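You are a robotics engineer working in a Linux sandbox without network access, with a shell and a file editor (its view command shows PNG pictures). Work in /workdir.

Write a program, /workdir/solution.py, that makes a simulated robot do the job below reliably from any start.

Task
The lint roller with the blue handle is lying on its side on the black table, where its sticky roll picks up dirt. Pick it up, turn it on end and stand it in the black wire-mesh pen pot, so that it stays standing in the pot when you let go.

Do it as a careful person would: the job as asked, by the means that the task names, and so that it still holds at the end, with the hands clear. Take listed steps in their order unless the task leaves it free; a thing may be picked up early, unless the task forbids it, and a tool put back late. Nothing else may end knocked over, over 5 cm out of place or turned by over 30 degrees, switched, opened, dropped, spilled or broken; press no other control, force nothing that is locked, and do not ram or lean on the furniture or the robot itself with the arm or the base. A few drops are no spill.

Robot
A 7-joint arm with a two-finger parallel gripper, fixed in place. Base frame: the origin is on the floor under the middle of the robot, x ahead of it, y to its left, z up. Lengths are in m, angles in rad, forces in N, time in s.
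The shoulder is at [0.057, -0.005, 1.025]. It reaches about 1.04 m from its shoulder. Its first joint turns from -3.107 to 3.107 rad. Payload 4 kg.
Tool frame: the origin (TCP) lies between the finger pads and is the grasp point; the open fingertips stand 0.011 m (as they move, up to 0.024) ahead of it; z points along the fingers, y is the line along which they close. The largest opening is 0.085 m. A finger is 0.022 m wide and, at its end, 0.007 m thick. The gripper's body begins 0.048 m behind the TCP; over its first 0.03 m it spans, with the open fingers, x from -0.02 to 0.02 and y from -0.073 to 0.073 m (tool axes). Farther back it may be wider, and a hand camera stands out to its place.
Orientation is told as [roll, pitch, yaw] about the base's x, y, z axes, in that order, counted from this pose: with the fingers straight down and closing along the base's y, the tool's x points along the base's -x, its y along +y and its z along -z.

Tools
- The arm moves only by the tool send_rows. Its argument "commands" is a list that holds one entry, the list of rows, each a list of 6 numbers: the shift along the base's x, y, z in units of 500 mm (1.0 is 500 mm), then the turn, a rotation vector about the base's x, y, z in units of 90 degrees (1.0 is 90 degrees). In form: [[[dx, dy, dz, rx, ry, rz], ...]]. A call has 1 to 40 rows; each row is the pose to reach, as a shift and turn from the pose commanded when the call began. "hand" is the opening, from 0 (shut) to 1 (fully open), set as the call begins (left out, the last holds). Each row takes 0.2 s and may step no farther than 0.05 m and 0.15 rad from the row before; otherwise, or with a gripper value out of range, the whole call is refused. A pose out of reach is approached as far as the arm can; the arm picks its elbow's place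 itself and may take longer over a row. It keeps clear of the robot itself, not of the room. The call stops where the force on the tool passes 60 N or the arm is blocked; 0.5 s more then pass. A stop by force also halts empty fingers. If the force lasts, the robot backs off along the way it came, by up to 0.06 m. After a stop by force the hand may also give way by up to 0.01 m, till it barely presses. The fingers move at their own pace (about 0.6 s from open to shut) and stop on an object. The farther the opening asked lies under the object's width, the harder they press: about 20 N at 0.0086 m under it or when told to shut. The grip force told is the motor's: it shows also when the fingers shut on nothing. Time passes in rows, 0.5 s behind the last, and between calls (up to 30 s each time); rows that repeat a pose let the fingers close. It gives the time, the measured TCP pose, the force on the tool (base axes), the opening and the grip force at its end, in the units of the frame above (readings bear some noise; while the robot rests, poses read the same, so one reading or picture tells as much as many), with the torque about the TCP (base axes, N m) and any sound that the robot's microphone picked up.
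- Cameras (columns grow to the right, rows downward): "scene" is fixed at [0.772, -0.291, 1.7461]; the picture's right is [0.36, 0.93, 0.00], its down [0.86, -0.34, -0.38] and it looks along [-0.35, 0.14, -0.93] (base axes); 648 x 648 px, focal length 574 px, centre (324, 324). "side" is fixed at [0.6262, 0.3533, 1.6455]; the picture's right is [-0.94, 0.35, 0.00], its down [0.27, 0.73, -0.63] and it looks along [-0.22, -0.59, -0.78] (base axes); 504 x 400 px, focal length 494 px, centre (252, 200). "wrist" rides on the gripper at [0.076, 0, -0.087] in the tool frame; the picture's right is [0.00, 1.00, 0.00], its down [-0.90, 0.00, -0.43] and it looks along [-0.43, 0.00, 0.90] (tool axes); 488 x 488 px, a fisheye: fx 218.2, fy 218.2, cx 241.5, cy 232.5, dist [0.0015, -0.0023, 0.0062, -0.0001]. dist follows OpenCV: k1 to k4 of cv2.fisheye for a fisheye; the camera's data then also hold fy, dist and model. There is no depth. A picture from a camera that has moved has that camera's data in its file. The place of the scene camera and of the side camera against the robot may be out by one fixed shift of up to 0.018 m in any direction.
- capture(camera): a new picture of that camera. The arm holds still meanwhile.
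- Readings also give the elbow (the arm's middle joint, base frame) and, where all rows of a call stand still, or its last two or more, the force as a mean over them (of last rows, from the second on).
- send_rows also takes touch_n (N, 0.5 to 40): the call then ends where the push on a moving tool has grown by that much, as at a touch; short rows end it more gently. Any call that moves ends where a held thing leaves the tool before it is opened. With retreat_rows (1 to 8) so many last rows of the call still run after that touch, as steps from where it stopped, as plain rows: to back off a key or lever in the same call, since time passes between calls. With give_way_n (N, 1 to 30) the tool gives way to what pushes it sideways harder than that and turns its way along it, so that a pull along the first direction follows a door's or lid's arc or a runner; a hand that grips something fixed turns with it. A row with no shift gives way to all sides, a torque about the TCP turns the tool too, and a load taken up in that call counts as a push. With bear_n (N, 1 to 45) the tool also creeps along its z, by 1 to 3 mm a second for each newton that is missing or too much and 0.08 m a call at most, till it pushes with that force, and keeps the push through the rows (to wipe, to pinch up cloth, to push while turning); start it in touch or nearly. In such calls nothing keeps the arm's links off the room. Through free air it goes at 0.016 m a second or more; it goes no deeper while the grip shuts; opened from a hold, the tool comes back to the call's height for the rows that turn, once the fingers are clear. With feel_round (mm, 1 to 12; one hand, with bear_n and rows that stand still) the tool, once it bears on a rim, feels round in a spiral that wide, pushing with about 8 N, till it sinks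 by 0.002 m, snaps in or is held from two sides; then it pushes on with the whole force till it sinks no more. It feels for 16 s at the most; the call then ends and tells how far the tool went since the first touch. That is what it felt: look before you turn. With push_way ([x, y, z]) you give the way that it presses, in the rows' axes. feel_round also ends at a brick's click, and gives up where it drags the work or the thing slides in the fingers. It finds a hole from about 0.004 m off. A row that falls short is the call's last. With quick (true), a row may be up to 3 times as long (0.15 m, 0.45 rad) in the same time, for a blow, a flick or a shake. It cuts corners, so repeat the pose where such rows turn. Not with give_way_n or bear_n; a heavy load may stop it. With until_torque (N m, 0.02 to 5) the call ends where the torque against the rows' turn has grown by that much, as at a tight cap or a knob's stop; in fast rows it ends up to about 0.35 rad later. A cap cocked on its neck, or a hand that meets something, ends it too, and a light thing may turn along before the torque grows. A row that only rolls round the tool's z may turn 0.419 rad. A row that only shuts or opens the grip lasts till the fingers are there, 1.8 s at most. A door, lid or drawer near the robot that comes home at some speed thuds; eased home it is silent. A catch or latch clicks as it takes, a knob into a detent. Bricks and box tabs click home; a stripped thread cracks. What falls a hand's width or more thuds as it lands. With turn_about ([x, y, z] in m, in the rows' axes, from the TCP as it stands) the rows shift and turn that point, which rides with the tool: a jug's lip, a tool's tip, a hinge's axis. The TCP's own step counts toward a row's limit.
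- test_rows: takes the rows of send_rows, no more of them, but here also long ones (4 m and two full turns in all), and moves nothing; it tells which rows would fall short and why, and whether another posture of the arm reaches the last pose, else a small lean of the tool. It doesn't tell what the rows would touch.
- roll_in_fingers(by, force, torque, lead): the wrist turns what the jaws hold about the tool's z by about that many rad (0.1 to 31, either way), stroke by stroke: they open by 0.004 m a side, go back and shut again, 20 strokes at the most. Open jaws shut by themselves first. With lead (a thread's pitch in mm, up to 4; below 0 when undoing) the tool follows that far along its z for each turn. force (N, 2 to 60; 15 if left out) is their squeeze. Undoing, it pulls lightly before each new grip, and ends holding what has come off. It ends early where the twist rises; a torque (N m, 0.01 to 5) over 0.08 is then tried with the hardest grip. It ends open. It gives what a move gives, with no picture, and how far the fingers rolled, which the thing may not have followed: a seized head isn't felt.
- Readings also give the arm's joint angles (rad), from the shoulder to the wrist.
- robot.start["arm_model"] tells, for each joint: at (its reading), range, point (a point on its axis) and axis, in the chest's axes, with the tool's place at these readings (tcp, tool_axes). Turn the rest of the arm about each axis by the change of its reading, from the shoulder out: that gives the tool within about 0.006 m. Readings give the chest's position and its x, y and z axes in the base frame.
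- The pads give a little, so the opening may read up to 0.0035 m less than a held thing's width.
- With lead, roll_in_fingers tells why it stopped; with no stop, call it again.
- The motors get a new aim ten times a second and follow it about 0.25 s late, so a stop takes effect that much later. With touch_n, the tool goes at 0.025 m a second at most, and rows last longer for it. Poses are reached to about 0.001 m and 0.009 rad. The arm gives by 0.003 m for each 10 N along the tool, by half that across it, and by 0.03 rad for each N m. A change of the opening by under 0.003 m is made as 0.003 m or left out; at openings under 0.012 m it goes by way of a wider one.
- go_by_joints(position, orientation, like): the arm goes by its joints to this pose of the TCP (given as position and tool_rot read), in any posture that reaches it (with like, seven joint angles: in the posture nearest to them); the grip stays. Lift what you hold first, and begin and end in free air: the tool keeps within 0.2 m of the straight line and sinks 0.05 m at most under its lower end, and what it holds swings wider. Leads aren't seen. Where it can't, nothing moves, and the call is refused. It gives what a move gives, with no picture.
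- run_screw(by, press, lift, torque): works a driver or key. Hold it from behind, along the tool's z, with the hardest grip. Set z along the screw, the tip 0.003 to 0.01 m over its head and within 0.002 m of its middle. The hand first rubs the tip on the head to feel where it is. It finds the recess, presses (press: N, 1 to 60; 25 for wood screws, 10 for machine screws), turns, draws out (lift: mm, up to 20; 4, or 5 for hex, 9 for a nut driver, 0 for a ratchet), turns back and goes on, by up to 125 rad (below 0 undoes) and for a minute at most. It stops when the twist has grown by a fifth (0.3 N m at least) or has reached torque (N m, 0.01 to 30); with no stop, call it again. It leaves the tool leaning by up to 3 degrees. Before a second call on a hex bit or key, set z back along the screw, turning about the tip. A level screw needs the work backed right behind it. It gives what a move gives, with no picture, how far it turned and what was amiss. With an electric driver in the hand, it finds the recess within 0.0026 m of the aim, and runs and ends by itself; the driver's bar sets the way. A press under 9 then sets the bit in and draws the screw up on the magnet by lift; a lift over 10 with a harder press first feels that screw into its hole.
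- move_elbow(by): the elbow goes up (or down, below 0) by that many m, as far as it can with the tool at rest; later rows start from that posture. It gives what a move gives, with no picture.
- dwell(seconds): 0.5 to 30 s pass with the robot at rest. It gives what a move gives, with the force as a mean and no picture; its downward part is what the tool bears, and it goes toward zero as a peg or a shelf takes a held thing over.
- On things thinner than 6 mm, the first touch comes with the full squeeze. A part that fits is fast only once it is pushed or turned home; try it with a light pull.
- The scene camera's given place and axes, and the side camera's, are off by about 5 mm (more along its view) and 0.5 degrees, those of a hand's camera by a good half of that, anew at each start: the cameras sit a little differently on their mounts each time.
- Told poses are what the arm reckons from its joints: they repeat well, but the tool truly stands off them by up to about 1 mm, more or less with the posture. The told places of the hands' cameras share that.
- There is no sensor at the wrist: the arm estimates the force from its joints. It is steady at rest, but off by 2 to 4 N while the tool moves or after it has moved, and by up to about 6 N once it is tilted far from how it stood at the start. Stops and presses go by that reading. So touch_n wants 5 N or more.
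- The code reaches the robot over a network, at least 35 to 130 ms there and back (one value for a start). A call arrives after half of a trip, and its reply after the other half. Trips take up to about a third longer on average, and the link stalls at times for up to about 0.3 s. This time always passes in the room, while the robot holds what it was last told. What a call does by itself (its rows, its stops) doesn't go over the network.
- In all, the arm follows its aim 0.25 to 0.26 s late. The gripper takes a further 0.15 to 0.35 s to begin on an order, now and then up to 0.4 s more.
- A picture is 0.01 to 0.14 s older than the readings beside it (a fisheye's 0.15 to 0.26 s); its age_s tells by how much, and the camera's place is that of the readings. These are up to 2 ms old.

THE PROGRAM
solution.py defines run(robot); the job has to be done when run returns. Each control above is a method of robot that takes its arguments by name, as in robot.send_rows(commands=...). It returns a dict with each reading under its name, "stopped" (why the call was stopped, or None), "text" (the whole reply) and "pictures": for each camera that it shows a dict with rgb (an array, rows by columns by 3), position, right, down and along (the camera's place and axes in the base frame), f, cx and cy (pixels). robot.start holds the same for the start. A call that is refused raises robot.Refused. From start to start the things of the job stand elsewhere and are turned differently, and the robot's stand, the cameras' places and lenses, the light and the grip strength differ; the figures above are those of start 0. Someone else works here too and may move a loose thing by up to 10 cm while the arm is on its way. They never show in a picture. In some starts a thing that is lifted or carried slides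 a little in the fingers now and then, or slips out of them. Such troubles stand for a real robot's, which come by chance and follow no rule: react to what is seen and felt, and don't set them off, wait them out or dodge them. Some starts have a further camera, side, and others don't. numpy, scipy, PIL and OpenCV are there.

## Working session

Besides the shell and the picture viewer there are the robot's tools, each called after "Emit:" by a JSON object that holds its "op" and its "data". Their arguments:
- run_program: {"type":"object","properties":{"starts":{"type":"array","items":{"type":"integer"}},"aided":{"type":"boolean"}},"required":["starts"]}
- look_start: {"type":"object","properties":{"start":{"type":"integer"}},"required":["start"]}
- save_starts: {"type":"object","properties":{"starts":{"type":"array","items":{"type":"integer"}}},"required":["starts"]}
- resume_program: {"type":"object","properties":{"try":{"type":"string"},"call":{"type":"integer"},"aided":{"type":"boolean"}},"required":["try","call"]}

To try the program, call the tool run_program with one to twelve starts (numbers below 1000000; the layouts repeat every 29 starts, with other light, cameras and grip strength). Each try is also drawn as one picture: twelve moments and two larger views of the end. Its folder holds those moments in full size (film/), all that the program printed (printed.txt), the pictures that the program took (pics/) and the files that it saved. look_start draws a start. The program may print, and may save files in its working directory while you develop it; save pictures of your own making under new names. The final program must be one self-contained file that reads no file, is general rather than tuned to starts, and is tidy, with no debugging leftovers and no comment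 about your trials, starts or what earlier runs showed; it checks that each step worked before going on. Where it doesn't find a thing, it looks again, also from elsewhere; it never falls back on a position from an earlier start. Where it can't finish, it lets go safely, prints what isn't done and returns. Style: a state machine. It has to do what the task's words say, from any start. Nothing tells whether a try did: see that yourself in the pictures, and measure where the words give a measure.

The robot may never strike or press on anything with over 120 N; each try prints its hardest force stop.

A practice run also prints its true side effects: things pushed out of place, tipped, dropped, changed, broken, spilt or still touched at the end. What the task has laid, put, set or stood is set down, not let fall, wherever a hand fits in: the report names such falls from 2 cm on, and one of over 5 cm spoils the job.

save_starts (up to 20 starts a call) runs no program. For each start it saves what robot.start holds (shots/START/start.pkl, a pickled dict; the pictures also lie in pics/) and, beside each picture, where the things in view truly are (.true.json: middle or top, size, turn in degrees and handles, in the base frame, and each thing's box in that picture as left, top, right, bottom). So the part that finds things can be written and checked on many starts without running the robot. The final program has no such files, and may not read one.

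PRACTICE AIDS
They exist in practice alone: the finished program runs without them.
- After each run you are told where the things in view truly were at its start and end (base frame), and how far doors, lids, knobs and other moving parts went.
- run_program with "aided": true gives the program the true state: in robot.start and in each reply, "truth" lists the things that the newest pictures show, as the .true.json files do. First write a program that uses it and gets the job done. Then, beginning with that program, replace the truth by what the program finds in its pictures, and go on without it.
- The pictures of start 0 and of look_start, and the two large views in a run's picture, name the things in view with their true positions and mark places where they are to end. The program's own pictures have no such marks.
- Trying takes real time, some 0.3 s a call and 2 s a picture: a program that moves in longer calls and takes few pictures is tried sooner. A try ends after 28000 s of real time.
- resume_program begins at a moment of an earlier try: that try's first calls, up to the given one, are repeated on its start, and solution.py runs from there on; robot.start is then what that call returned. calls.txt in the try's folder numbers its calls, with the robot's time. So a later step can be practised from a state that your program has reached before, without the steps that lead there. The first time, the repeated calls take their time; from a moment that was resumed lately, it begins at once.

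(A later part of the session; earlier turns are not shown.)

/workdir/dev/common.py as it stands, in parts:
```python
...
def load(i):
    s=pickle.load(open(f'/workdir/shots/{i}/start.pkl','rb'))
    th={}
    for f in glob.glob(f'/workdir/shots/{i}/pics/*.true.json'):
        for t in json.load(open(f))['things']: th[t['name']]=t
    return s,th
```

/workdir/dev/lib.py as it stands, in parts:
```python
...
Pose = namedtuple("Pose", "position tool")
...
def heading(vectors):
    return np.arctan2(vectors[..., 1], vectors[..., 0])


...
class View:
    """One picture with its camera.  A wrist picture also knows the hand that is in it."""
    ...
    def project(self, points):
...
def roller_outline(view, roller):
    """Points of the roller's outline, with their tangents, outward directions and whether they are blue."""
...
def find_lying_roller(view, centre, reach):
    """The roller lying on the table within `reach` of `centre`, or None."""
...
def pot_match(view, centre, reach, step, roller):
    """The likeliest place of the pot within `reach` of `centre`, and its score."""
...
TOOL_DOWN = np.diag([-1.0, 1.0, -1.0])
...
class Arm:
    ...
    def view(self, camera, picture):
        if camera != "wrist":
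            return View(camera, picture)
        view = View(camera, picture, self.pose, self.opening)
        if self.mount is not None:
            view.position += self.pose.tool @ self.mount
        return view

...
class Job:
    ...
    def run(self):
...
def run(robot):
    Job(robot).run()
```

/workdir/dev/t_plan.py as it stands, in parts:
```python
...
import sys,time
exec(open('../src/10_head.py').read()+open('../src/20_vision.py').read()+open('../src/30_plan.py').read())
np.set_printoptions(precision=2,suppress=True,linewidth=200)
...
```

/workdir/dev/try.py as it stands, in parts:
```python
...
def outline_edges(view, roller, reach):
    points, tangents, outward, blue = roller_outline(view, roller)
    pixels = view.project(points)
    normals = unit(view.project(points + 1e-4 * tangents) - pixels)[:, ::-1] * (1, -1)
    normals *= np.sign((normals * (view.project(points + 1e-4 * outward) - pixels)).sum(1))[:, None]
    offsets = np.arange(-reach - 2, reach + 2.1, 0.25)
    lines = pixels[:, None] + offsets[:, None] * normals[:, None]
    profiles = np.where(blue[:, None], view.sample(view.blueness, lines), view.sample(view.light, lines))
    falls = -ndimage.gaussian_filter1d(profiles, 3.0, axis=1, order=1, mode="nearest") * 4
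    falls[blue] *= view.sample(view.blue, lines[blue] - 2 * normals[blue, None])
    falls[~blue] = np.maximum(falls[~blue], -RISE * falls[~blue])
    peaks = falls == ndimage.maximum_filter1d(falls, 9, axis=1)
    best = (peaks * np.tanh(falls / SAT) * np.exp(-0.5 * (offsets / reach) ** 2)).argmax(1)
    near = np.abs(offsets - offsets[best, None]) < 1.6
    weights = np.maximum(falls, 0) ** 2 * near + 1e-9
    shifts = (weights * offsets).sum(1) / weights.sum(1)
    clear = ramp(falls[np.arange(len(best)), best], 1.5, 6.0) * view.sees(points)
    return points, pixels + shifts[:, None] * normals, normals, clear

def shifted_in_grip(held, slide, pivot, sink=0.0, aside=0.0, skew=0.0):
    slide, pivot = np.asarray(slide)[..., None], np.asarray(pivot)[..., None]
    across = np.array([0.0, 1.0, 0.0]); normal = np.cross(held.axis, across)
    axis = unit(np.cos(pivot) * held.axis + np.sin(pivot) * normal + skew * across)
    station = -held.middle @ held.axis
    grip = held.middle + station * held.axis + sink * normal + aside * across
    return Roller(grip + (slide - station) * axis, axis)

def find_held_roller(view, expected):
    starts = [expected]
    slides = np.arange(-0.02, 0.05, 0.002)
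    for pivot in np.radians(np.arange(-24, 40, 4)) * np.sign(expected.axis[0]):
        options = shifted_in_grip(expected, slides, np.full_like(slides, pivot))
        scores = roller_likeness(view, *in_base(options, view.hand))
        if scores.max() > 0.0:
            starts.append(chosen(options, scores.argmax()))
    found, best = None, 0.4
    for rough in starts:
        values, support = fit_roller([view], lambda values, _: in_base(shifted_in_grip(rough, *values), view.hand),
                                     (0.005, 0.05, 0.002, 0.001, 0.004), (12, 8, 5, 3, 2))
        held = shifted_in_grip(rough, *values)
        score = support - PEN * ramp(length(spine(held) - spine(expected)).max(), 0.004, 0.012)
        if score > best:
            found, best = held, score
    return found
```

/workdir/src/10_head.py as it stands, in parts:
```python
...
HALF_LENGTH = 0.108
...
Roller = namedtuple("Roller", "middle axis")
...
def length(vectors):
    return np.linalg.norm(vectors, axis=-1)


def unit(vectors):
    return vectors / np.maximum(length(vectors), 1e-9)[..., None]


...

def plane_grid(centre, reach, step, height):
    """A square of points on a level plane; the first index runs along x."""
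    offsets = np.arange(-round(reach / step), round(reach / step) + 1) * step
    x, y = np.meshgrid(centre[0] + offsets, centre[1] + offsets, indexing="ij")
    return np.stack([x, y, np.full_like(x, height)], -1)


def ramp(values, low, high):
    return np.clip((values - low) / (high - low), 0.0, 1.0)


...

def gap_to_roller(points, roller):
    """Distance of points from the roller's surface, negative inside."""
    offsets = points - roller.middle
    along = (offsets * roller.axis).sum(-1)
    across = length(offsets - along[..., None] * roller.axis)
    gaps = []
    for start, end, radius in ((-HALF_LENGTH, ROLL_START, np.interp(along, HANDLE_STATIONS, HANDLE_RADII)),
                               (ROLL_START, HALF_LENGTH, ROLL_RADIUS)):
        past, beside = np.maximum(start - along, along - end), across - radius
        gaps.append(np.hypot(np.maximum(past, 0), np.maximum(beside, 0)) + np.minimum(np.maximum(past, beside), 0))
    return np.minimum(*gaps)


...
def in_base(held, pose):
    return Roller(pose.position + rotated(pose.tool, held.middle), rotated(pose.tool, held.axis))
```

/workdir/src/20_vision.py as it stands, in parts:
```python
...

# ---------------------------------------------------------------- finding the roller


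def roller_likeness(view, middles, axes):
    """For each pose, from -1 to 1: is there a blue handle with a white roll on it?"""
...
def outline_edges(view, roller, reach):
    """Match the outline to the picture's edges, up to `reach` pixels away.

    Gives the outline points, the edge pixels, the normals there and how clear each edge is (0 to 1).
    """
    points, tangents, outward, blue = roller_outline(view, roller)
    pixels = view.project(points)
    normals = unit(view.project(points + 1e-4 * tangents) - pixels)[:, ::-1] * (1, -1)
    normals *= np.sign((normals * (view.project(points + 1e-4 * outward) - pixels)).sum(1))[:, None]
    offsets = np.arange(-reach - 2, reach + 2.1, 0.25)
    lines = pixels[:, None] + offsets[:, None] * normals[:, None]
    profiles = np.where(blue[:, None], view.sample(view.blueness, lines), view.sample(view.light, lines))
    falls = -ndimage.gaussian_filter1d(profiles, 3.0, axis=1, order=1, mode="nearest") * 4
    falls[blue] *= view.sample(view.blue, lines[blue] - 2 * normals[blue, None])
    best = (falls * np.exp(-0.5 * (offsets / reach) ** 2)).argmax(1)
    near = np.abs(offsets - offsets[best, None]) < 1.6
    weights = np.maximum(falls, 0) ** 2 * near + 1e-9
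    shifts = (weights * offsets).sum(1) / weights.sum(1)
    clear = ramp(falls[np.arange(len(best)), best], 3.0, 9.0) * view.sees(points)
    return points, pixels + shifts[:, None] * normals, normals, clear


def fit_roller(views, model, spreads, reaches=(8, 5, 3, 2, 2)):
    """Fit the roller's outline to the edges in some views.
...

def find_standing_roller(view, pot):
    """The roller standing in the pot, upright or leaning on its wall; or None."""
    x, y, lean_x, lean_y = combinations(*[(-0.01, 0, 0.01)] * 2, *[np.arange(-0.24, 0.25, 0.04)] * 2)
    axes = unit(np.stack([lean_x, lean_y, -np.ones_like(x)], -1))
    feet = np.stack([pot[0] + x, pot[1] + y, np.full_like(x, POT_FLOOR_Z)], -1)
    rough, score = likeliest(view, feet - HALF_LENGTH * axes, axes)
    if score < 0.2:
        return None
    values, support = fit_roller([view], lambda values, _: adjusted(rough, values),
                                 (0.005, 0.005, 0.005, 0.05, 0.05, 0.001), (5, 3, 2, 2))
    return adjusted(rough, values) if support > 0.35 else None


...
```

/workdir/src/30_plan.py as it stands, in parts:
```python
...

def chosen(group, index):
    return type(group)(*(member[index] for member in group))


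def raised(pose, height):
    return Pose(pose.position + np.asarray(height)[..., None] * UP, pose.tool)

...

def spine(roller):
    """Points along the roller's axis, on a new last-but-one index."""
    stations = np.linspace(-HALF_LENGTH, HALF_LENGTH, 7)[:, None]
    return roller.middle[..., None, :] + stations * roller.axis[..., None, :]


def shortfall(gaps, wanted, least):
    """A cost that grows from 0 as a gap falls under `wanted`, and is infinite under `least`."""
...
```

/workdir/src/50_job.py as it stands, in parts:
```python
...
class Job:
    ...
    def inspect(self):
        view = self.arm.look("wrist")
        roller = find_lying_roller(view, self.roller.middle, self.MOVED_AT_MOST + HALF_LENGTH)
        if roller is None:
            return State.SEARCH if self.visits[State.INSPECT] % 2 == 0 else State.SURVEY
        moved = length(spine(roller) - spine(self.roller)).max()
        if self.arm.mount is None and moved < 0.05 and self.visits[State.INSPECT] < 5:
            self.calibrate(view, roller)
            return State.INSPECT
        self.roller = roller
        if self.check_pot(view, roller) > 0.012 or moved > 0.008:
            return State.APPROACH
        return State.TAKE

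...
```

```bash
cd /workdir && python3 - <<'EOF'
import re
p='src/20_vision.py'
s=open(p).read()
s=s.replace('''    best = (falls * np.exp(-0.5 * (offsets / reach) ** 2)).argmax(1)
''','''    falls[~blue] = np.maximum(falls[~blue], -0.6 * falls[~blue])
    peaks = falls == ndimage.maximum_filter1d(falls, 9, axis=1)
    best = (peaks * np.tanh(falls / 12) * np.exp(-0.5 * (offsets / reach) ** 2)).argmax(1)
''')
s=s.replace("ramp(falls[np.arange(len(best)), best], 3.0, 9.0)","ramp(falls[np.arange(len(best)), best], 1.5, 6.0)")
a=s.index("def find_held_roller"); b=s.index("def find_standing_roller")
s=s[:a]+'''def shifted_in_grip(held, slide, pivot, sink=0.0, aside=0.0, skew=0.0):
    """The held roller, slid along itself and pivoted between the pads, and a little displaced otherwise."""
    slide, pivot = np.asarray(slide)[..., None], np.asarray(pivot)[..., None]
    across = np.array([0.0, 1.0, 0.0])
    normal = np.cross(held.axis, across)
    axis = unit(np.cos(pivot) * held.axis + np.sin(pivot) * normal + skew * across)
    station = -held.middle @ held.axis
    grip = held.middle + station * held.axis + sink * normal + aside * across
    return Roller(grip + (slide - station) * axis, axis)


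def find_held_roller(view, expected):
    """The roller in the fingers, in tool axes, allowing for its having slid or pivoted; or None."""
    starts, slides = [expected], np.arange(-0.02, 0.05, 0.002)
    for pivot in np.radians(np.arange(-24, 40, 4)) * np.sign(expected.axis[0]):
        options = shifted_in_grip(expected, slides, np.full_like(slides, pivot))
        scores = roller_likeness(view, *in_base(options, view.hand))
        if scores.max() > 0:
            starts.append(chosen(options, scores.argmax()))
    found, best = None, 0.4
    for rough in starts:
        values, support = fit_roller([view], lambda values, _: in_base(shifted_in_grip(rough, *values), view.hand),
                                     (0.005, 0.05, 0.002, 0.001, 0.004), (12, 8, 5, 3, 2))
        held = shifted_in_grip(rough, *values)
        score = support - 0.06 * ramp(displacement(held, expected), 0.004, 0.012)
        if score > best:
            found, best = held, score
    return found


'''+s[b:]
s=s.replace("# ---------------------------------------------------------------- finding the roller\n\n\n","# ---------------------------------------------------------------- finding the roller\n\n")
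open(p,'w').write(s)

p='src/30_plan.py'
s=open(p).read()
ch='''def chosen(group, index):
    return type(group)(*(member[index] for member in group))


'''
sp='''def spine(roller):
    """Points along the roller's axis, on a new last-but-one index."""
    stations = np.linspace(-HALF_LENGTH, HALF_LENGTH, 7)[:, None]
    return roller.middle[..., None, :] + stations * roller.axis[..., None, :]


'''
s=s.replace(ch,'').replace(sp,'')
open(p,'w').write(s)
p='src/10_head.py'
s=open(p).read()
s=s.replace("def plane_grid(",'''def chosen(group, index):
    """One or some of the many poses, rollers or grips that a group holds."""
    return type(group)(*(member[index] for member in group))


def plane_grid(''')
s=s.replace("def gap_to_roller(",sp+'''def displacement(first, second):
    """How far any part of a roller lies from the same part of another."""
    return length(spine(first) - spine(second)).max()


def gap_to_roller(''')
open(p,'w').write(s)
p='src/50_job.py'
s=open(p).read()
s=s.replace("length(spine(roller) - spine(self.roller)).max()","displacement(roller, self.roller)")
open(p,'w').write(s)
EOF
rm dev/try.py; ./build.sh dev; cat dev/t_held2.py dev/t_mount.py dev/t_start.py dev/common.py dev/debug_tail.py dev/t_plan.py; ls runs
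```

```text
1294 solution.py
from common import *
import sys,time
from multiprocessing import Pool
exec(open('lib.py').read())
if os.path.exists('try.py'): exec(open('try.py').read())
np.set_printoptions(precision=1,suppress=True,linewidth=200)
def work(run):
    out=[];cnt=Counter();rng=np.random.default_rng(1)
    for tag,cam,p,rd,truth,x in pickle.load(open(f'{run}/log.pkl','rb')):
        th={t['name']:t for t in truth or []}
        if cam!='wrist' or not 0.013<rd['grip_width']<0.035 or 'sticky roll' not in th or 'lint roller' not in th or x['held'] is None: continue
        cnt[tag]+=1
        if cnt[tag]>3: continue
        hand=Pose(np.array(rd['position']),Rot.from_euler('xyz',rd['tool_rot']).as_matrix()@TOOL_DOWN)
        v=View(cam,p,hand,rd['grip_width'])
        if x['mount'] is not None: v.position+=hand.tool@x['mount']
        h=in_tool(Roller(np.array(th['lint roller']['centre']),unit(np.array(th['sticky roll']['axis']))),hand)
        res=[]
        for piv,sl in((0,0),(-rng.uniform(0.05,0.4),rng.uniform(-0.02,0.005))):
            g=h.middle-(h.middle@h.axis)*h.axis;a=turn([0,-piv*np.sign(h.axis[0]),0])@h.axis
            e=Roller(g+(h.middle@h.axis+sl)*a+rng.normal(0,0.0015,3),a)
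            f=find_held_roller(v,e)
            res.append((np.nan,np.nan) if f is None else (1000*length(f.middle+.108*f.axis-h.middle-.108*h.axis),np.degrees(length(f.axis-h.axis))))
        out.append((run[8:],tag,cnt[tag]-1,np.array(res).ravel()))
    return out
runs=sorted(sum([glob.glob('../runs/'+a) for a in sys.argv[1:]],[]))
with Pool(os.cpu_count()) as P: R=sum(P.map(work,runs),[])
E=np.array([r[3] for r in R]);print(len(E),'none',np.isnan(E).sum(0),'median',np.nanmedian(E,0),'p90',np.nanpercentile(E,90,axis=0),'>7mm',(E[:,::2]>7).sum(0))
for r in R:
    if not (r[3][::2]<7).all(): print(*r)
from common import *
import sys
exec(open('lib.py').read())
np.set_printoptions(precision=1,suppress=True,linewidth=200)
M=pickle.load(open('mounts.pkl','rb'));E=[];G=[]
for run,m in M.items():
    log=[l for l in pickle.load(open(f'../runs/{run}/log.pkl','rb')) if l[1]=='wrist']
    def mk(l,d=np.zeros(3)):
        hand=Pose(np.array(l[3]['position']),Rot.from_euler('xyz',l[3]['tool_rot']).as_matrix()@TOOL_DOWN)
        v=View('wrist',l[2],hand,l[3]['grip_width']);v.position+=hand.tool@d;return v
    vs=[mk(l) for l in log[:2]];th={t['name']:t for t in log[0][4]}
    r=find_lying_roller(vs[0],np.array(th['lint roller']['centre']),0.2)
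    d=mount_error(vs,r);E.append(1000*d-m[:3])
    l=[l for l in log if l[0]=='TAKE'][0];th={t['name']:t for t in l[4]};c=np.array(th['lint roller']['centre'])
    e=[1000*(find_lying_roller(mk(l,dd),c,0.1).middle-c)[:2] for dd in(0*d,d)];G.append([length(x) for x in e])
    print(run,1000*d,E[-1],e)
print(np.mean(E,0),np.std(E,0),np.mean(G,0),np.max(G,0))
from common import *
import sys,time
exec(open('../src/10_head.py').read()+open('../src/20_vision.py').read())
np.set_printoptions(precision=0,suppress=True,linewidth=200)
R0=np.diag([-1.,1,-1])
for i in range(int(sys.argv[1]),int(sys.argv[2])):
    s,th=load(i);out='%2d'%i
    hand=Pose(np.array(s['position']),Rot.from_euler('xyz',s['tool_rot']).as_matrix()@R0)
    t=time.time()
    for cam,p in s['pictures'].items():
        v=View(p,hand if cam=='wrist' else None,s['grip_width'])
        r=find_lying_roller(v,np.array([0.06,0,0]),1.1)
        tr=th['lint roller']
        if r is None: a='      none     '
        else: a='%4.0f %4.0f %5.1f'%(*(1000*(r.middle-tr['centre']))[:2],(np.degrees(heading(r.axis))-tr['yaw']+180)%360-180)
        P=np.array(th['pen pot']['centre'])
        q,sc=find_pot(v,np.array([0.06,0,0]),0.9,0.002)
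        out+=' | %s R %s P %4.0f %4.0f %.2f'%(cam[:2],a,*(1000*(q-P))[:2],sc)
    print(out,'%.1fs'%(time.time()-t))
import pickle,json,glob,os,numpy as np,cv2
from scipy.spatial.transform import Rotation as Rot
def load(i):
    s=pickle.load(open(f'/workdir/shots/{i}/start.pkl','rb'))
    th={}
    for f in glob.glob(f'/workdir/shots/{i}/pics/*.true.json'):
        for t in json.load(open(f))['things']: th[t['name']]=t
    return s,th


# ======== development only ========
import pickle as _pk, time as _time
_LOG = []; _OUT = []
def _p(*a):
    _OUT.append(' '.join(str(x) for x in a)); open('trace.txt', 'w').write('\n'.join(_OUT) + '\n')
class _Spy:
    def __init__(s, robot): s._r = robot; s.start = robot.start; s.Refused = robot.Refused; s.last = robot.start; s.job = None; s.n = 0; s.truth = {t['name']: t for t in robot.start.get('truth') or []}
    def __getattr__(s, name):
        f = getattr(s._r, name)
        def call(**kw):
            s.n += 1
            try: r = f(**kw)
            except s._r.Refused as e:
                _p('   #%d' % s.n, name, 'REFUSED', str(e)[:200]); raise
            if name == 'capture':
                s.truth = {t['name']: t for t in r.get('truth') or []}
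                j = s.job
                _LOG.append((s.state, kw['camera'], r['pictures'][kw['camera']], {k: v for k, v in s.last.items() if k not in ('pictures', 'truth')}, r.get('truth'), dict(n=s.n, mount=j.arm.mount, held=j.held and tuple(j.held), pot=j.planner.pot, roller=j.roller and tuple(j.roller))))
            elif name == 'test_rows':
                if r.get('would fall short'): _p('   #%d' % s.n, 'test_rows short', str(r['would fall short'])[:160])
            else:
                s.last = r
                _p('   #%d' % s.n, name, len(kw['commands'][0]) if 'commands' in kw else '', {k: v for k, v in kw.items() if k in ('hand', 'touch_n')}, 't', r['time_s'], 'p', np.round(r['position'], 3), 'F', r['ft_force'], 'w', r['grip_width'], r['gripper_force'], 'q', np.round(r['joint angles'], 2), r['stopped'] or '', {k: v for k, v in r.items() if k not in s.start and k not in ('stopped', 'text', 'pictures', 'truth') and 'mean' not in k and 'joints allow' not in k} or '')
            return r
        return call
def run(robot):
    np.set_printoptions(precision=3, suppress=True, linewidth=220)
    spy = _Spy(robot); job = spy.job = Job(spy); seq = []; g = globals()
    def true_roller():
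        t = spy.truth
        if 'lint roller' in t and 'sticky roll' in t: return Roller(np.array(t['lint roller']['centre']), unit(np.array(t['sticky roll']['axis'])))
    def wrap_fn(name, report):
        f = g[name]
        def w(*a):
            r = f(*a); _p('     ', name, report(r, *a)); return r
        g[name] = w
    def rep_roller(r, view, *a):
        t = true_roller()
        if r is None: return view.camera + ' None'
        return '%s %s %s' % (view.camera, r.middle, r.axis) + (' ERR %s ax %.1f' % (np.round(1000 * (r.middle - t.middle), 1), np.degrees(length(r.axis - t.axis))) if t else '')
    def rep_held(r, view, e):
        t = true_roller()
        if r is None: return 'None'
        o = 'station %.1f lean %.1f side %.1f off %.1f' % (-1000 * r.middle @ r.axis, np.degrees(np.arctan2(r.axis[2], r.axis[0])), np.degrees(r.axis[1]), 1000 * np.cross(r.axis, r.middle)[1])
        if t:
            b = in_base(r, view.hand); o += ' ERRfoot %s ax %.1f' % (np.round(1000 * (b.middle + .108 * b.axis - t.middle - .108 * t.axis), 1), np.degrees(length(b.axis - t.axis)))
        return o
    def rep_pot(r, view, centre, reach, roller=None):
        t = spy.truth.get('pen pot'); pl, sc = g['_last']
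        return '%s %s score %.2f at %s' % (view.camera, 'None' if r is None else 'ok', sc, pl[:2]) + (' ERR %s' % np.round(1000 * (pl[:2] - t['centre'][:2]), 1) if t else '')
    pm = g['pot_match']
    def pm2(*a): g['_last'] = pm(*a); return g['_last']
    g['pot_match'] = pm2
    wrap_fn('find_lying_roller', rep_roller); wrap_fn('find_standing_roller', rep_roller); wrap_fn('find_held_roller', rep_held); wrap_fn('find_pot', rep_pot)
    wrap_fn('mount_error', lambda r, *a: r if r is None else np.round(1000 * r, 1))
    for st in State:
        if st is State.END: continue
        def mk(st, f):
            def w():
                spy.state = st.name; seq.append(st.name[:4].lower())
                _p(st.name, ('lean %.0f bank %.0f face %d pot %d' % (*np.degrees(job.grasp.grip[:2]), job.grasp.grip.facing, job.grasp.for_pot)) if st is State.TAKE else '')
                return f()
            return w
        setattr(job, st.name.lower(), mk(st, getattr(job, st.name.lower())))
    try: job.run()
    finally:
        print(' '.join(seq), 't', spy.last['time_s']); _pk.dump(_LOG, open('log.pkl', 'wb'))
from common import *
import sys,time
exec(open('../src/10_head.py').read()+open('../src/20_vision.py').read()+open('../src/30_plan.py').read())
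np.set_printoptions(precision=2,suppress=True,linewidth=200)
R0=np.diag([-1.,1,-1])
ims=[]
for i in range(int(sys.argv[1]),int(sys.argv[2])):
    s,th=load(i);t=time.time()
    hand=Pose(np.array(s['position']),Rot.from_euler('xyz',s['tool_rot']).as_matrix()@R0)
    views=[View(p,hand if cam=='wrist' else None,s['grip_width']) for cam,p in s['pictures'].items() if cam!='side']
    tr=th['lint roller'];r=Roller(np.array(tr['centre']),level(np.radians(tr['yaw'])));P=np.array(th['pen pot']['centre']);P[2]=TABLE_Z
    K=Kinematics(s);pl=Planner(K);pl.table=TableMap(views,r,P,hand);pl.pot=P;pl.pot_doubt=0.005
    g=plane_grid((0.5,-0.0) if i%29!=1 else (0,-0.5),0.8,0.005,TABLE_Z)[::-1,::-1]
    im=np.zeros(g.shape,'u1')
    for v in views[::-1]:
        m=v.sees(g);uv=v.project(g).astype('f4');im[m]=cv2.remap(v.picture['rgb'],uv[...,0],uv[...,1],1)[m]
    im=im[:,:,::-1].copy()
    for f,c in((pl.table.bare,(0,255,0)),(pl.table.top,(0,255,255)),(pl.table.room,(0,0,255))):
        cv2.drawContours(im,cv2.findContours((f(g)>0).astype('u1'),cv2.RETR_LIST,1)[0],-1,c,1)
    px=lambda p:(int((g[0,0,1]-p[1])/0.005),int((g[0,0,0]-p[0])/0.005))
    q=np.array(s['joint angles']);out='%2d '%i
    for rnd in range(2):
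        gs=pl.grasps(r,q)
        if not gs: out+='NO GRASP';break
        G=gs[0];out+='[%s lean %.0f bank %.0f face %d short %.0f]'%('pot' if G.for_pot else 'rel',*np.degrees(G.grip[:2]),G.grip.facing,1000*grip_place(G.grip)[1])
        gp=grasp_pose(r,G.grip);side=np.sign(G.joints[5]);
        cv2.line(im,px(gp.position),px(K.to_wrist(gp)+K.shoulder),(255,0,255),1)
        if G.for_pot:
            up=K.pulled_in(raised(gp,0.125));q=K.inverse(chosen(up,None),side)[0]
            if abs(q[5])<0.5: q=G.joints
            held=in_tool(r,gp);cs=pl.carries(held,q,LOOK_STANDOFF)
            if not cs: out+='NO CARRY';break
            b,path=cs[0];out+=' bearing %.0f'%((np.degrees(b-heading(P-K.shoulder))+180)%360-180)
            for p in path: cv2.circle(im,px(in_base(held,p).middle),1,(255,255,0),-1);cv2.circle(im,px(K.to_wrist(p)+K.shoulder),1,(255,0,255),-1)
            out+=' q %s maxz %.2f'%(K.inverse(chosen(path[-1],None),1)[0],max(p.position[2] for p in path))
            break
        q=K.inverse(chosen(gp,None),side)[0]
        rs=pl.relays(r,G.grip,q)
        if not rs: out+='NO RELAY';break
        held=in_tool(r,gp);r2=in_base(held,rs[0][-1]);out+=' move %.2f swing %.0f '%(length(r2.middle-r.middle),np.degrees(np.arccos(r2.axis@r.axis)))
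        r=Roller(np.append(r2.middle[:2],LYING_Z),level(heading(r2.axis)));cv2.arrowedLine(im,px(r.middle-.108*r.axis),px(r.middle+.108*r.axis),(255,255,255),2)
    print(out,'%.1fs'%(time.time()-t));cv2.putText(im,str(i),(5,20),0,0.7,(0,255,255),2);ims.append(im)
while len(ims)%5: ims.append(0*ims[0])
cv2.imwrite(sys.argv[3],np.vstack([np.hstack(ims[k:k+5]) for k in range(0,len(ims),5)]))
003_start9
004_start14
004_start9
005_start26
005_start9
006_start14
006_start2
006_start4
007_start100
007_start101
007_start102
007_start103
007_start104
007_start105
007_start106
007_start107
007_start108
007_start109
007_start110
007_start111
008_start102
008_start110
008_start111
008_start112
008_start113
008_start114
008_start115
008_start116
008_start117
008_start119
008_start121
008_start122
```

```bash
cd /workdir/dev && cat > t_start.py <<'EOF'
from common import *
import sys,time
from multiprocessing import Pool
exec(open('lib.py').read())
np.set_printoptions(precision=0,suppress=True,linewidth=200)
def work(i):
    s,th=load(i);out='%2d'%i
    hand=Pose(np.array(s['position']),Rot.from_euler('xyz',s['tool_rot']).as_matrix()@TOOL_DOWN)
    t=time.time()
    for cam in ('scene','wrist','side'):
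        if cam not in s['pictures']: continue
        v=View(cam,s['pictures'][cam],hand if cam=='wrist' else None,s['grip_width'])
        r=find_lying_roller(v,np.array([0.06,0,0]),1.15)
        tr=th['lint roller']
        if r is None: a='      none     '
        else: a='%4.0f %4.0f %5.1f'%(*(1000*(r.middle-tr['centre']))[:2],(np.degrees(heading(r.axis))-tr['yaw']+180)%360-180)
        P=np.array(th['pen pot']['centre'])
        q,sc=pot_match(v,np.array([0.06,0,0]),1.0,0.0015,r);q,sc=pot_match(v,q,0.004,0.0005,r)
        out+=' | %s R %s P %4.0f %4.0f %.2f'%(cam[:2],a,*(1000*(q-P))[:2],sc)
    return out+' %.1fs'%(time.time()-t)
with Pool(2) as P: print('\n'.join(P.map(work,range(int(sys.argv[1]),int(sys.argv[2])))))
EOF
python3 t_start.py 0 40; python3 t_mount.py | tail -1
```

```text
 0 | sc R    6  -10  -0.1 P    1   -9 0.85 | wr R   -2   -3  -0.9 P    3   -1 0.51 | si R   13  -11  -0.2 P   10  -16 0.53 6.3s
 1 | sc R    6    1   0.6 P    6    7 0.86 | wr R   -1    7   0.1 P    0    2 0.37 | si R   11   12   0.2 P    9    9 0.55 6.4s
 2 | sc R   10   -7  -0.2 P    7   -2 0.72 | wr R   -5    2  -0.2 P    1    1 0.49 | si R   -3   -9  -0.3 P   -8   -4 0.61 6.3s
 3 | sc R   10   -8   0.4 P    6  -10 0.84 | wr R       none      P    2   -1 0.61 | si R   12   -7  -0.0 P    8   -2 0.63 5.8s
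 4 | sc R    2   -8  -0.2 P    2   -8 0.74 | wr R       none      P    4    2 0.61 | si R   12  -11  -0.5 P   10   -7 0.72 5.7s
 5 | sc R   -3    9  -0.5 P   -6    9 0.86 | wr R   -9    2  -0.7 P -432  194 0.27 | si R    3   13  -0.2 P    1   16 0.70 6.3s
 6 | sc R    6    3  -0.6 P    2    2 0.85 | wr R   -3   -0  -0.3 P -420  221 0.22 | si R   12    2  -0.3 P   15    6 0.52 6.3s
 7 | sc R  -19    5   0.1 P  -22    5 0.73 | wr R       none      P    6    4 0.64 | si R  -10   17   0.2 P  -19   22 0.55 6.0s
 8 | sc R   12   -4   0.6 P   10   -7 0.85 | wr R       none      P    6    2 0.61 | si R    4   -2   0.5 P    3    2 0.84 5.7s
 9 | sc R   20   -8   0.1 P   17   -7 0.85 | wr R   10    5   0.3 P   10    8 0.45 | si R    8   -8   0.3 P    1   -8 0.52 6.1s
10 | sc R   -3   -3  -0.1 P   -1    1 0.78 | wr R   -3    5  -0.0 P   -2    6 0.45 | si R    4    9  -0.3 P    5   12 0.69 6.2s
11 | sc R   -4    1   0.8 P   -4    1 0.85 | wr R    4    3   0.6 P    1    2 0.73 | si R   -4   14   0.7 P   -9   19 0.54 6.2s
12 | sc R    7  -14   0.5 P    8  -13 0.81 | wr R       none      P   98  387 0.30 | si R    0  -11   0.7 P   -7   -8 0.52 6.0s
13 | sc R   16   11  -0.7 P   13   12 0.87 | wr R    3   -1  -0.8 P    4    1 0.49 | si R   -5   21  -0.9 P  -10   26 0.55 6.3s
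14 | sc R   -1    6   0.3 P   -3    6 0.72 | wr R   -4   -3  -0.2 P   -1   -3 0.78 | si R    6    3   0.3 P -184  242 0.25 6.1s
15 | sc R   -4    1  -0.3 P   -8    1 0.79 | wr R   -1   -3  -0.9 P    2   -2 0.76 | si R   12   14  -0.7 P    9   21 0.56 6.0s
16 | sc R    1   -5   0.6 P   -2   -6 0.85 | wr R   -3   -2   0.6 P    2   -2 0.51 | si R    9   -6   0.0 P   11   -8 0.52 5.7s
17 | sc R   -1  -11   0.3 P   -2  -10 0.83 | wr R   -1    0   0.9 P   -1   -2 0.69 | si R   -6   -6   0.6 P   -9   -3 0.61 6.3s
18 | sc R    1   14   0.1 P    0   16 0.77 | wr R       none      P   -3    2 0.69 | si R    2    8  -0.4 P    2   16 0.66 6.0s
19 | sc R   -8   19  -0.2 P   -9   24 0.69 | wr R   -3    1   0.6 P    1    6 0.42 | si R   -9    7   0.2 P  -13    6 0.61 6.3s
20 | sc R    6   -3  -0.1 P    3   -5 0.85 | wr R       none      P   32  128 0.33 | si R    7   -5   0.0 P    5   -1 0.78 5.9s
21 | sc R    4  -12  -0.2 P    3   -9 0.58 | wr R   -5    2   0.4 P   -3    2 0.66 | si R   11    5   0.2 P   10   10 0.59 6.1s
22 | sc R  -10    7  -0.0 P   -9    8 0.84 | wr R    1   -3  -0.1 P    5   -1 0.61 | si R   -3   14   0.4 P   -7   20 0.50 5.9s
23 | sc R  -22   -4  -0.4 P  -22   -2 0.84 | wr R   -2    5  -1.3 P -530 -378 0.26 | si R   -9    3   0.1 P  -15    7 0.44 6.1s
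24 | sc R   -7    3   0.2 P   -9    2 0.85 | wr R    0    1   0.1 P    3    1 0.64 | si R  -10   14  -0.1 P  -11   15 0.35 5.9s
25 | sc R   10   -6  -0.3 P    9   -4 0.87 | wr R   -0   -2  -0.2 P    3    5 0.58 | si R   15   -7  -0.1 P   13   -3 0.55 6.4s
26 | sc R   14   11   0.4 P   11    9 0.88 | wr R   10    3   0.1 P    8   -1 0.58 | si R   -1    9   0.1 P   -7    5 0.61 6.2s
27 | sc R   -1  -10   0.7 P   -1  -12 0.78 | wr R       none      P -561  112 0.24 | si R   15   -7   0.4 P   14   -3 0.43 5.8s
28 | sc R   17   12  -0.5 P   13   18 0.87 | wr R   -2    4  -0.0 P    1    5 0.64 | si R    5    6  -0.3 P   -1    6 0.54 6.1s
29 | sc R    3   15  -0.6 P   -1   19 0.76 | wr R   -5   -5  -1.0 P    4   -4 0.51 | si R    9   12  -0.6 P    1    8 0.38 6.1s
30 | sc R   -9   -2  -0.1 P   -1    0 0.73 | wr R   -4    2   0.8 P   -3    1 0.65 | si R  -14    1   0.7 P  -11    8 0.69 6.1s
31 | sc R   -5   -8  -1.0 P   -5   -4 0.87 | wr R       none      P    5    1 0.50 | si R  -11   -6  -0.2 P  -17   -1 0.56 5.8s
32 | sc R   -2   -9   0.3 P   -1  -12 0.86 | wr R       none      P   -2    9 0.49 | si R   -2   -9   0.1 P  -10   -8 0.63 5.7s
33 | sc R   -5  -17  -0.3 P   -8  -19 0.79 | wr R    0   -2   0.8 P    2   -3 0.61 | si R    1  -13   0.1 P    2  -16 0.52 6.1s
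34 | sc R    7  -19  -0.7 P    4  -16 0.86 | wr R   -2   -4  -0.9 P    0   -2 0.53 | si R    2   -2  -0.5 P   -2    1 0.63 6.1s
35 | sc R   -8    2  -0.2 P   -9    3 0.81 | wr R    2    3  -0.4 P    3   -1 0.68 | si R  -12    2  -0.4 P  -16    0 0.40 6.2s
36 | sc R    7   -2   0.3 P    7   -2 0.84 | wr R    1    1  -0.1 P    1   -1 0.77 | si R   12    7  -0.1 P    5   11 0.51 6.3s
37 | sc R   -1   -3  -0.3 P   -2   -3 0.61 | wr R    1   -3  -0.3 P    3   -8 0.47 | si R   10   -2   0.1 P   10    0 0.45 6.2s
38 | sc R   18   13   0.5 P    9   18 0.70 | wr R   -2   -7  -0.1 P    1   -5 0.70 | si R   15    8   0.5 P   10    7 0.34 6.4s
39 | sc R    2   -7  -0.0 P    2   -7 0.81 | wr R       none      P    2   -7 0.56 | si R   13    1   0.0 P   14    3 0.47 5.5s
007_start110 [-4.   1.5 -0.8] [-0.8  0.4  0. ] [array([3.3, 2.2]), array([-0.5, -0.6])]Traceback (most recent call last):
  File "/workdir/dev/t_mount.py", line 15, in <module>
    e=[1000*(find_lying_roller(mk(l,dd),c,0.1).middle-c)[:2] for dd in(0*d,d)];G.append([length(x) for x in e])
             ^^^^^^^^^^^^^^^^^^^^^^^^^^^^^^^^^^^^^^^^
AttributeError: 'NoneType' object has no attribute 'middle'
```

```bash
cd /workdir && cat runs/008_start114/trace.txt | head -40 | cut -c1-200; python3 - <<'EOF'
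import sys; sys.path.insert(0,'dev')
from common import *
for i in range(29):
    s,th=load(i); r=th['lint roller']; p=np.array(th['pen pot']['centre']); a=np.radians(r['yaw']); ax=np.array([np.cos(a),np.sin(a),0]); d=p-np.array(r['centre'])
    print(i,np.round(r['centre'][:2],2),round(r['yaw']),'pot',np.round(p[:2],2),'along %.2f across %.2f'%(d@ax,np.cross(ax,d)[2]), [k for k in th if k not in('lint roller','pen pot','sticky roll')])
EOF
```

```text
SURVEY 
      find_lying_roller scene [ 0.751 -0.199  0.786] [ 0.03 -1.    0.  ]
      find_pot scene ok score 0.85 at [ 0.647 -0.109] ERR [  8.4 -17. ]
APPROACH 
SEARCH 
   #1 go_by_joints  {} t 8.6 p [ 0.665 -0.207  1.063] F [0.1, -0.8, -0.3] w 0.0853 0.2 q [-0.07  0.69  0.05  0.95  0.48  1.37 -1.35]  
SURVEY 
      find_lying_roller scene [ 0.751 -0.199  0.786] [ 0.031 -1.     0.   ] ERR [ 11.5 -17.3   0.3] ax 0.0
      find_pot scene ok score 0.76 at [ 0.647 -0.109] ERR [  8.4 -17. ]
APPROACH 
SEARCH 
   #5 go_by_joints  {} t 15.1 p [ 0.504 -0.447  1.063] F [0.8, -0.5, -0.5] w 0.0853 0.0 q [-0.56  0.62  0.01  1.06  0.49  1.28 -1.28]  
SURVEY 
      find_lying_roller scene [ 0.751 -0.199  0.786] [ 0.03 -1.    0.  ] ERR [ 11.5 -17.5   0.3] ax 0.0
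      find_pot scene ok score 0.85 at [ 0.647 -0.109] ERR [  8.4 -17. ]
APPROACH 
SEARCH 
   #9 go_by_joints  {} t 22.2 p [0.655 0.026 1.064] F [1.1, -0.4, -0.4] w 0.0853 0.0 q [ 0.17  0.37  0.    1.47  0.33  0.86 -0.68]  
SURVEY 
      find_lying_roller scene [ 0.751 -0.199  0.786] [ 0.03 -1.    0.  ] ERR [ 11.5 -17.4   0.3] ax 0.0
      find_pot scene ok score 0.84 at [ 0.647 -0.109] ERR [  8.4 -17. ]
APPROACH 
SEARCH 
   #13 go_by_joints  {} t 29.2 p [ 0.45  -0.13   1.063] F [1.5, 0.8, -1.5] w 0.0853 0.1 q [ 0.08  0.04  0.08  1.9   0.54  1.   -1.31]  
SURVEY 
      find_lying_roller scene [ 0.751 -0.199  0.786] [ 0.03 -1.    0.  ] ERR [ 11.5 -17.5   0.3] ax 0.0
      find_pot scene ok score 0.85 at [ 0.647 -0.109] ERR [  8.4 -17. ]
APPROACH 
SEARCH 
   #17 go_by_joints  {} t 35.2 p [ 0.383 -0.288  1.064] F [1.2, -0.5, -0.3] w 0.0853 0.0 q [-0.38  0.19 -0.01  1.72  0.56  1.18 -1.58]  
SURVEY 
      find_lying_roller scene [ 0.751 -0.2    0.786] [ 0.03 -1.    0.  ]
      find_pot scene ok score 0.85 at [ 0.647 -0.109] ERR [  8.4 -17. ]
APPROACH 
SEARCH 
   #21 go_by_joints  {} t 42.8 p [0.474 0.063 1.063] F [-0.8, 0.5, -0.6] w 0.0853 0.1 q [ 0.44  0.11 -0.07  1.83  0.57  1.08 -1.44]  
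SURVEY 
      find_lying_roller scene [ 0.751 -0.199  0.786] [ 0.03 -1.    0.  ]
      find_pot scene ok score 0.85 at [ 0.647 -0.109] ERR [  8.4 -17. ]
APPROACH 
0 [ 0.75 -0.16] 52 pot [ 0.45 -0.01] along -0.07 across 0.33 []
1 [-0.04 -0.75] -167 pot [ 0.2  -0.47] along -0.30 across -0.22 []
2 [ 0.8  -0.17] 126 pot [0.61 0.1 ] along 0.32 across -0.01 []
3 [0.72 0.11] 116 pot [0.3  0.23] along 0.29 across 0.33 []
4 [0.82 0.09] 104 pot [ 0.64 -0.11] along -0.15 across 0.22 []
5 [0.89 0.12] -137 pot [ 0.64 -0.08] along 0.32 across -0.03 []
6 [0.76 0.02] 74 pot [ 0.59 -0.14] along -0.20 across 0.12 []
7 [ 0.86 -0.08] 91 pot [ 0.48 -0.08] along 0.01 across 0.39 []
8 [ 0.86 -0.06] -103 pot [ 0.65 -0.17] along 0.15 across -0.18 []
9 [ 0.76 -0.22] 28 pot [ 0.54 -0.08] along -0.12 across 0.22 []
10 [0.69 0.11] 139 pot [ 0.46 -0.1 ] along 0.04 across 0.31 []
11 [0.85 0.01] -129 pot [ 0.53 -0.06] along 0.27 across -0.20 []
12 [ 0.76 -0.09] -147 pot [0.6  0.03] along 0.07 across -0.19 []
13 [0.88 0.15] 42 pot [0.65 0.12] along -0.20 across 0.13 []
14 [ 0.76 -0.16] 24 pot [ 0.45 -0.12] along -0.27 across 0.16 []
15 [0.72 0.21] 75 pot [0.26 0.23] along -0.10 across 0.44 ['wave transfer']
16 [0.78 0.04] 179 pot [0.6  0.19] along 0.17 across -0.14 []
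17 [ 0.69 -0.06] -92 pot [ 0.48 -0.01] along -0.05 across -0.21 []
18 [ 0.76 -0.16] 73 pot [ 0.51 -0.03] along 0.05 across 0.28 []
19 [ 0.71 -0.29] -149 pot [ 0.55 -0.05] along 0.01 across -0.29 []
20 [ 0.86 -0.05] 131 pot [ 0.68 -0.1 ] along 0.08 across 0.16 []
21 [ 0.73 -0.16] 145 pot [ 0.48 -0.07] along 0.26 across 0.07 []
22 [ 0.86 -0.12] -105 pot [ 0.59 -0.02] along -0.02 across -0.28 []
23 [ 0.77 -0.06] 18 pot [0.7  0.21] along 0.02 across 0.28 []
24 [0.6  0.12] 180 pot [0.43 0.09] along 0.17 across 0.04 []
25 [0.74 0.04] 97 pot [0.51 0.14] along 0.12 across 0.22 []
26 [0.79 0.06] 3 pot [ 0.58 -0.11] along -0.22 across -0.17 []
27 [ 0.74 -0.18] -89 pot [ 0.64 -0.09] along -0.09 across -0.10 []
28 [ 0.8  -0.18] 136 pot [ 0.55 -0.03] along 0.28 across 0.06 []
```

```bash
cd /workdir/dev && cat > t_lying.py <<'EOF'
from common import *
import sys,time
from multiprocessing import Pool
exec(open('lib.py').read())
if os.path.exists('try.py'): exec(open('try.py').read())
np.set_printoptions(precision=1,suppress=True,linewidth=200)
_fit=fit_roller;S=[0]
def fit_roller(*a,**k):
    r=_fit(*a,**k);S[0]=r[1];return r
_lk=likeliest;L=[0]
def likeliest(*a):
    r=_lk(*a);L[0]=r[1];return r
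def work(run):
    out=[];cnt=Counter()
    if not os.path.exists(f'{run}/log.pkl'): return []
    log=pickle.load(open(f'{run}/log.pkl','rb'))
    if not log or len(log[0])<6: return []
    for tag,cam,p,rd,truth,x in log:
        th={t['name']:t for t in truth or []}
        cnt[tag,cam]+=1
        if cam!='wrist' or rd['grip_width']<0.035 or 'sticky roll' not in th or 'lint roller' not in th or tag not in('INSPECT','TAKE','RELAY') or cnt[tag,cam]>4: continue
        hand=Pose(np.array(rd['position']),Rot.from_euler('xyz',rd['tool_rot']).as_matrix()@TOOL_DOWN)
        v=View(cam,p,hand,rd['grip_width'])
        if x['mount'] is not None: v.position+=hand.tool@x['mount']
        t=Roller(np.array(th['lint roller']['centre']),unit(np.array(th['sticky roll']['axis'])))
        S[0]=L[0]=0
        f=find_lying_roller(v,t.middle+[0.004,0.003,0],0.12)
        out.append((run[8:],tag,cnt[tag,cam]-1,x['mount'] is not None,np.nan if f is None else 1000*displacement(f,t),S[0],L[0]))
    return out
runs=sorted(sum([glob.glob('../runs/'+a) for a in sys.argv[1:]],[]))
with Pool(os.cpu_count()) as P: R=sum(P.map(work,runs),[])
for tag in('INSPECT','TAKE','RELAY'):
    E=np.array([r[4:] for r in R if r[1]==tag and r[3]])
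    if len(E): print(tag,len(E),'none',np.isnan(E[:,0]).sum(),'err med/p90/max',np.nanpercentile(E[:,0],[50,90,100]),'support min/p10/med',np.round(100*np.percentile(E[:,1],[0,10,50])),'like',np.round(100*np.percentile(E[:,2],[0,10,50])))
for r in R:
    if np.isnan(r[4]) or r[3] and r[4]>6 or r[5]<0.55 or r[6]<0.5: print(*r[:4],'%.1f %.2f %.2f'%r[4:])
EOF
python3 t_lying.py '00[678]*'
```

```text
INSPECT 48 none 0 err med/p90/max [1.8 3.1 4.5] support min/p10/med [87. 96. 99.] like [80. 90. 99.]
TAKE 37 none 0 err med/p90/max [1.5 3.5 8.9] support min/p10/med [59. 84. 94.] like [63. 66. 87.]
RELAY 10 none 0 err med/p90/max [2.3 2.9 3.7] support min/p10/med [ 98.  98. 100.] like [96. 97. 99.]
007_start101 TAKE 0 True 6.5 0.61 0.82
008_start113 TAKE 0 True 8.9 0.59 0.73
```

```bash
cd /workdir/dev && python3 t_mount.py 2>&1 | tail -22; cat pick.py show_held.py; cat > show_lying.py <<'EOF'
from common import *
import sys
exec(open('lib.py').read())
if os.path.exists('try.py'): exec(open('try.py').read())
ims=[]
for a in sys.argv[1:]:
    run,st,idx=a.split(':')
    l=[l for l in pickle.load(open(f'../runs/{run}/log.pkl','rb')) if l[0]==st and l[1]=='wrist'][int(idx)]
    tag,cam,p,rd,truth,x=l;th={t['name']:t for t in truth}
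    hand=Pose(np.array(rd['position']),Rot.from_euler('xyz',rd['tool_rot']).as_matrix()@TOOL_DOWN)
    v=View(cam,p,hand,rd['grip_width'])
    if x['mount'] is not None: v.position+=hand.tool@x['mount']
    t=Roller(np.array(th['lint roller']['centre']),unit(np.array(th['sticky roll']['axis'])))
    f=find_lying_roller(v,t.middle+[0.004,0.003,0],0.12)
    im=cv2.resize(p['rgb'][:,:,::-1],None,fx=2,fy=2,interpolation=cv2.INTER_CUBIC)
    for r,c in((t,(0,255,0)),(f,(0,0,255))):
        if r is None: continue
        for q in v.project(roller_outline(v,r)[0]): cv2.circle(im,tuple(np.round(2*q+0.5).astype(int).tolist()),1,c,-1)
    if f is not None: print(1000*(f.middle-t.middle),f.axis-t.axis,t.axis)
    ims.append(im[60:760,190:790])
cv2.imwrite('../v/c.png',np.hstack(ims))
EOF
python3 show_lying.py 007_start101:TAKE:0 008_start113:TAKE:0
```

```text
006_start14 [-0.7  2.  -5.9] [ 0.6  0.3 -1.1] [array([1.6, 1.8]), array([ 0.4, -1.2])]
006_start2 [-0.9 -0.1 -7.2] [-1.2 -1.3 -2.2] [array([0.6, 1.2]), array([-0.2,  1.9])]
006_start4 [ 3.4 -2.  -6.2] [ 1.  -1.9 -3.8] [array([ 1.2, -2.5]), array([-1.3, -1.5])]
007_start100 [-0.1 -0.8 -0.8] [ 0.5  1.4 -1.3] [array([ 0.7, -0.2]), array([-0. ,  0.2])]
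007_start101 [-4.   2.6 -0.2] [-1.6  2.8 -2.1] [array([1.6, 0.5]), array([ 4.5, -1.2])]
007_start102 [  3.5  -2.3 -10.9] [-0.6 -0.3 -1.8] [array([ 2.9, -2. ]), array([ 0.4, -1.1])]
007_start103 [-1.6  1.6  1.6] [-4.5  0.8 -1.7] [array([0.9, 3.6]), array([-0.8,  2.1])]
007_start104 [-0.1 -3.1  0.2] [ 0.6  0.9 -1. ] [array([-3.7,  0.8]), array([-0.7,  0.7])]
007_start105 [ 1.9 -1.2 -3.3] [ 2.1 -0.1 -0.8] [array([ 1.4, -0.5]), array([0.5, 1. ])]
007_start106 [-1.5 -4.6 -2.2] [-1.1 -0.9 -1.6] [array([ 2. , -3.4]), array([-2. , -0.3])]
007_start107 [ 1.  -0.4 -1.7] [-0.2  0.3 -1.2] [array([-1.7,  1. ]), array([-0.9,  0.6])]
007_start108 [ 4.3 -0.7 -6.5] [ 0.6  0.2 -1.4] [array([-2.8,  2.1]), array([0.3, 0.2])]
007_start109 [ 2.7  2.3 -3.9] [ 0.3 -1.7 -2.3] [array([3. , 2.2]), array([-0.1,  1.7])]
007_start110 [-4.   1.5 -0.8] [-0.8  0.4  0. ] [array([3.3, 2.2]), array([-0.5, -0.6])]
Traceback (most recent call last):
  File "/workdir/dev/t_mount.py", line 15, in <module>
    e=[1000*(find_lying_roller(mk(l,dd),c,0.1).middle-c)[:2] for dd in(0*d,d)];G.append([length(x) for x in e])
             ^^^^^^^^^^^^^^^^^^^^^^^^^^^^^^^^^^^^^^^^
AttributeError: 'NoneType' object has no attribute 'middle'
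from common import *
import sys
# pick.py out crop run:state:cam:index ...
ims=[]
for spec in sys.argv[3:]:
    run,st,cam,k=spec.split(':');log=pickle.load(open(glob.glob(f'../runs/{run}/log.pkl')[0],'rb'))
    l=[x for x in log if x[0]==st and x[1]==cam][int(k)];im=l[2]['rgb'][:,:,::-1]
    if sys.argv[2]=='top': im=cv2.resize(im[0:170,160:330],(380,380),interpolation=cv2.INTER_CUBIC)
    else: im=cv2.resize(im,(380,380),interpolation=cv2.INTER_AREA)
    im=im.copy();cv2.putText(im,spec[4:],(3,372),0,0.45,(0,255,255),1);ims.append(im)
while len(ims)%4: ims.append(0*ims[0])
cv2.imwrite(sys.argv[1],np.vstack([np.hstack(ims[k:k+4]) for k in range(0,len(ims),4)]))
from common import *
import sys
exec(open('lib.py').read())
if os.path.exists('try.py'): exec(open('try.py').read())
ims=[]
for spec in sys.argv[1:]:
    run,st,k=spec.split(':')
    tag,cam,p,rd,truth,x=[l for l in pickle.load(open(f'../runs/{run}/log.pkl','rb')) if l[0]==st and l[1]=='wrist' and 0.013<l[3]['grip_width']<0.035][int(k)]
    th={t['name']:t for t in truth}
    hand=Pose(np.array(rd['position']),Rot.from_euler('xyz',rd['tool_rot']).as_matrix()@TOOL_DOWN)
    v=View(cam,p,hand,rd['grip_width']);v.position+=hand.tool@x['mount']
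    r=Roller(np.array(th['lint roller']['centre']),unit(np.array(th['sticky roll']['axis'])));f=find_held_roller(v,in_tool(r,hand))
    k=1.4;im=cv2.resize(p['rgb'][:,:,::-1],None,fx=k,fy=k,interpolation=cv2.INTER_CUBIC)
    for ro,c in((r,(0,200,0)),(f and in_base(f,hand),(0,0,255))):
        if ro is None: continue
        pts=roller_outline(v,ro)[0]
        for u,s in zip(v.project(pts),v.sees(pts)):
            if s: cv2.circle(im,tuple(np.round((u+.5)*k-.5).astype(int)),1,c,-1)
    ims.append(im[:520,220:-220])
cv2.imwrite('../v/c.png',np.hstack(ims))
[ 6.42971727 -0.37158807  0.3       ] [-0.000817    0.00180854  0.        ] [0.91173394 0.41078123 0.        ]
[8.8397541  0.25554182 0.3       ] [ 0.0001952  -0.00334713  0.        ] [0.99820485 0.05989229 0.        ]
```

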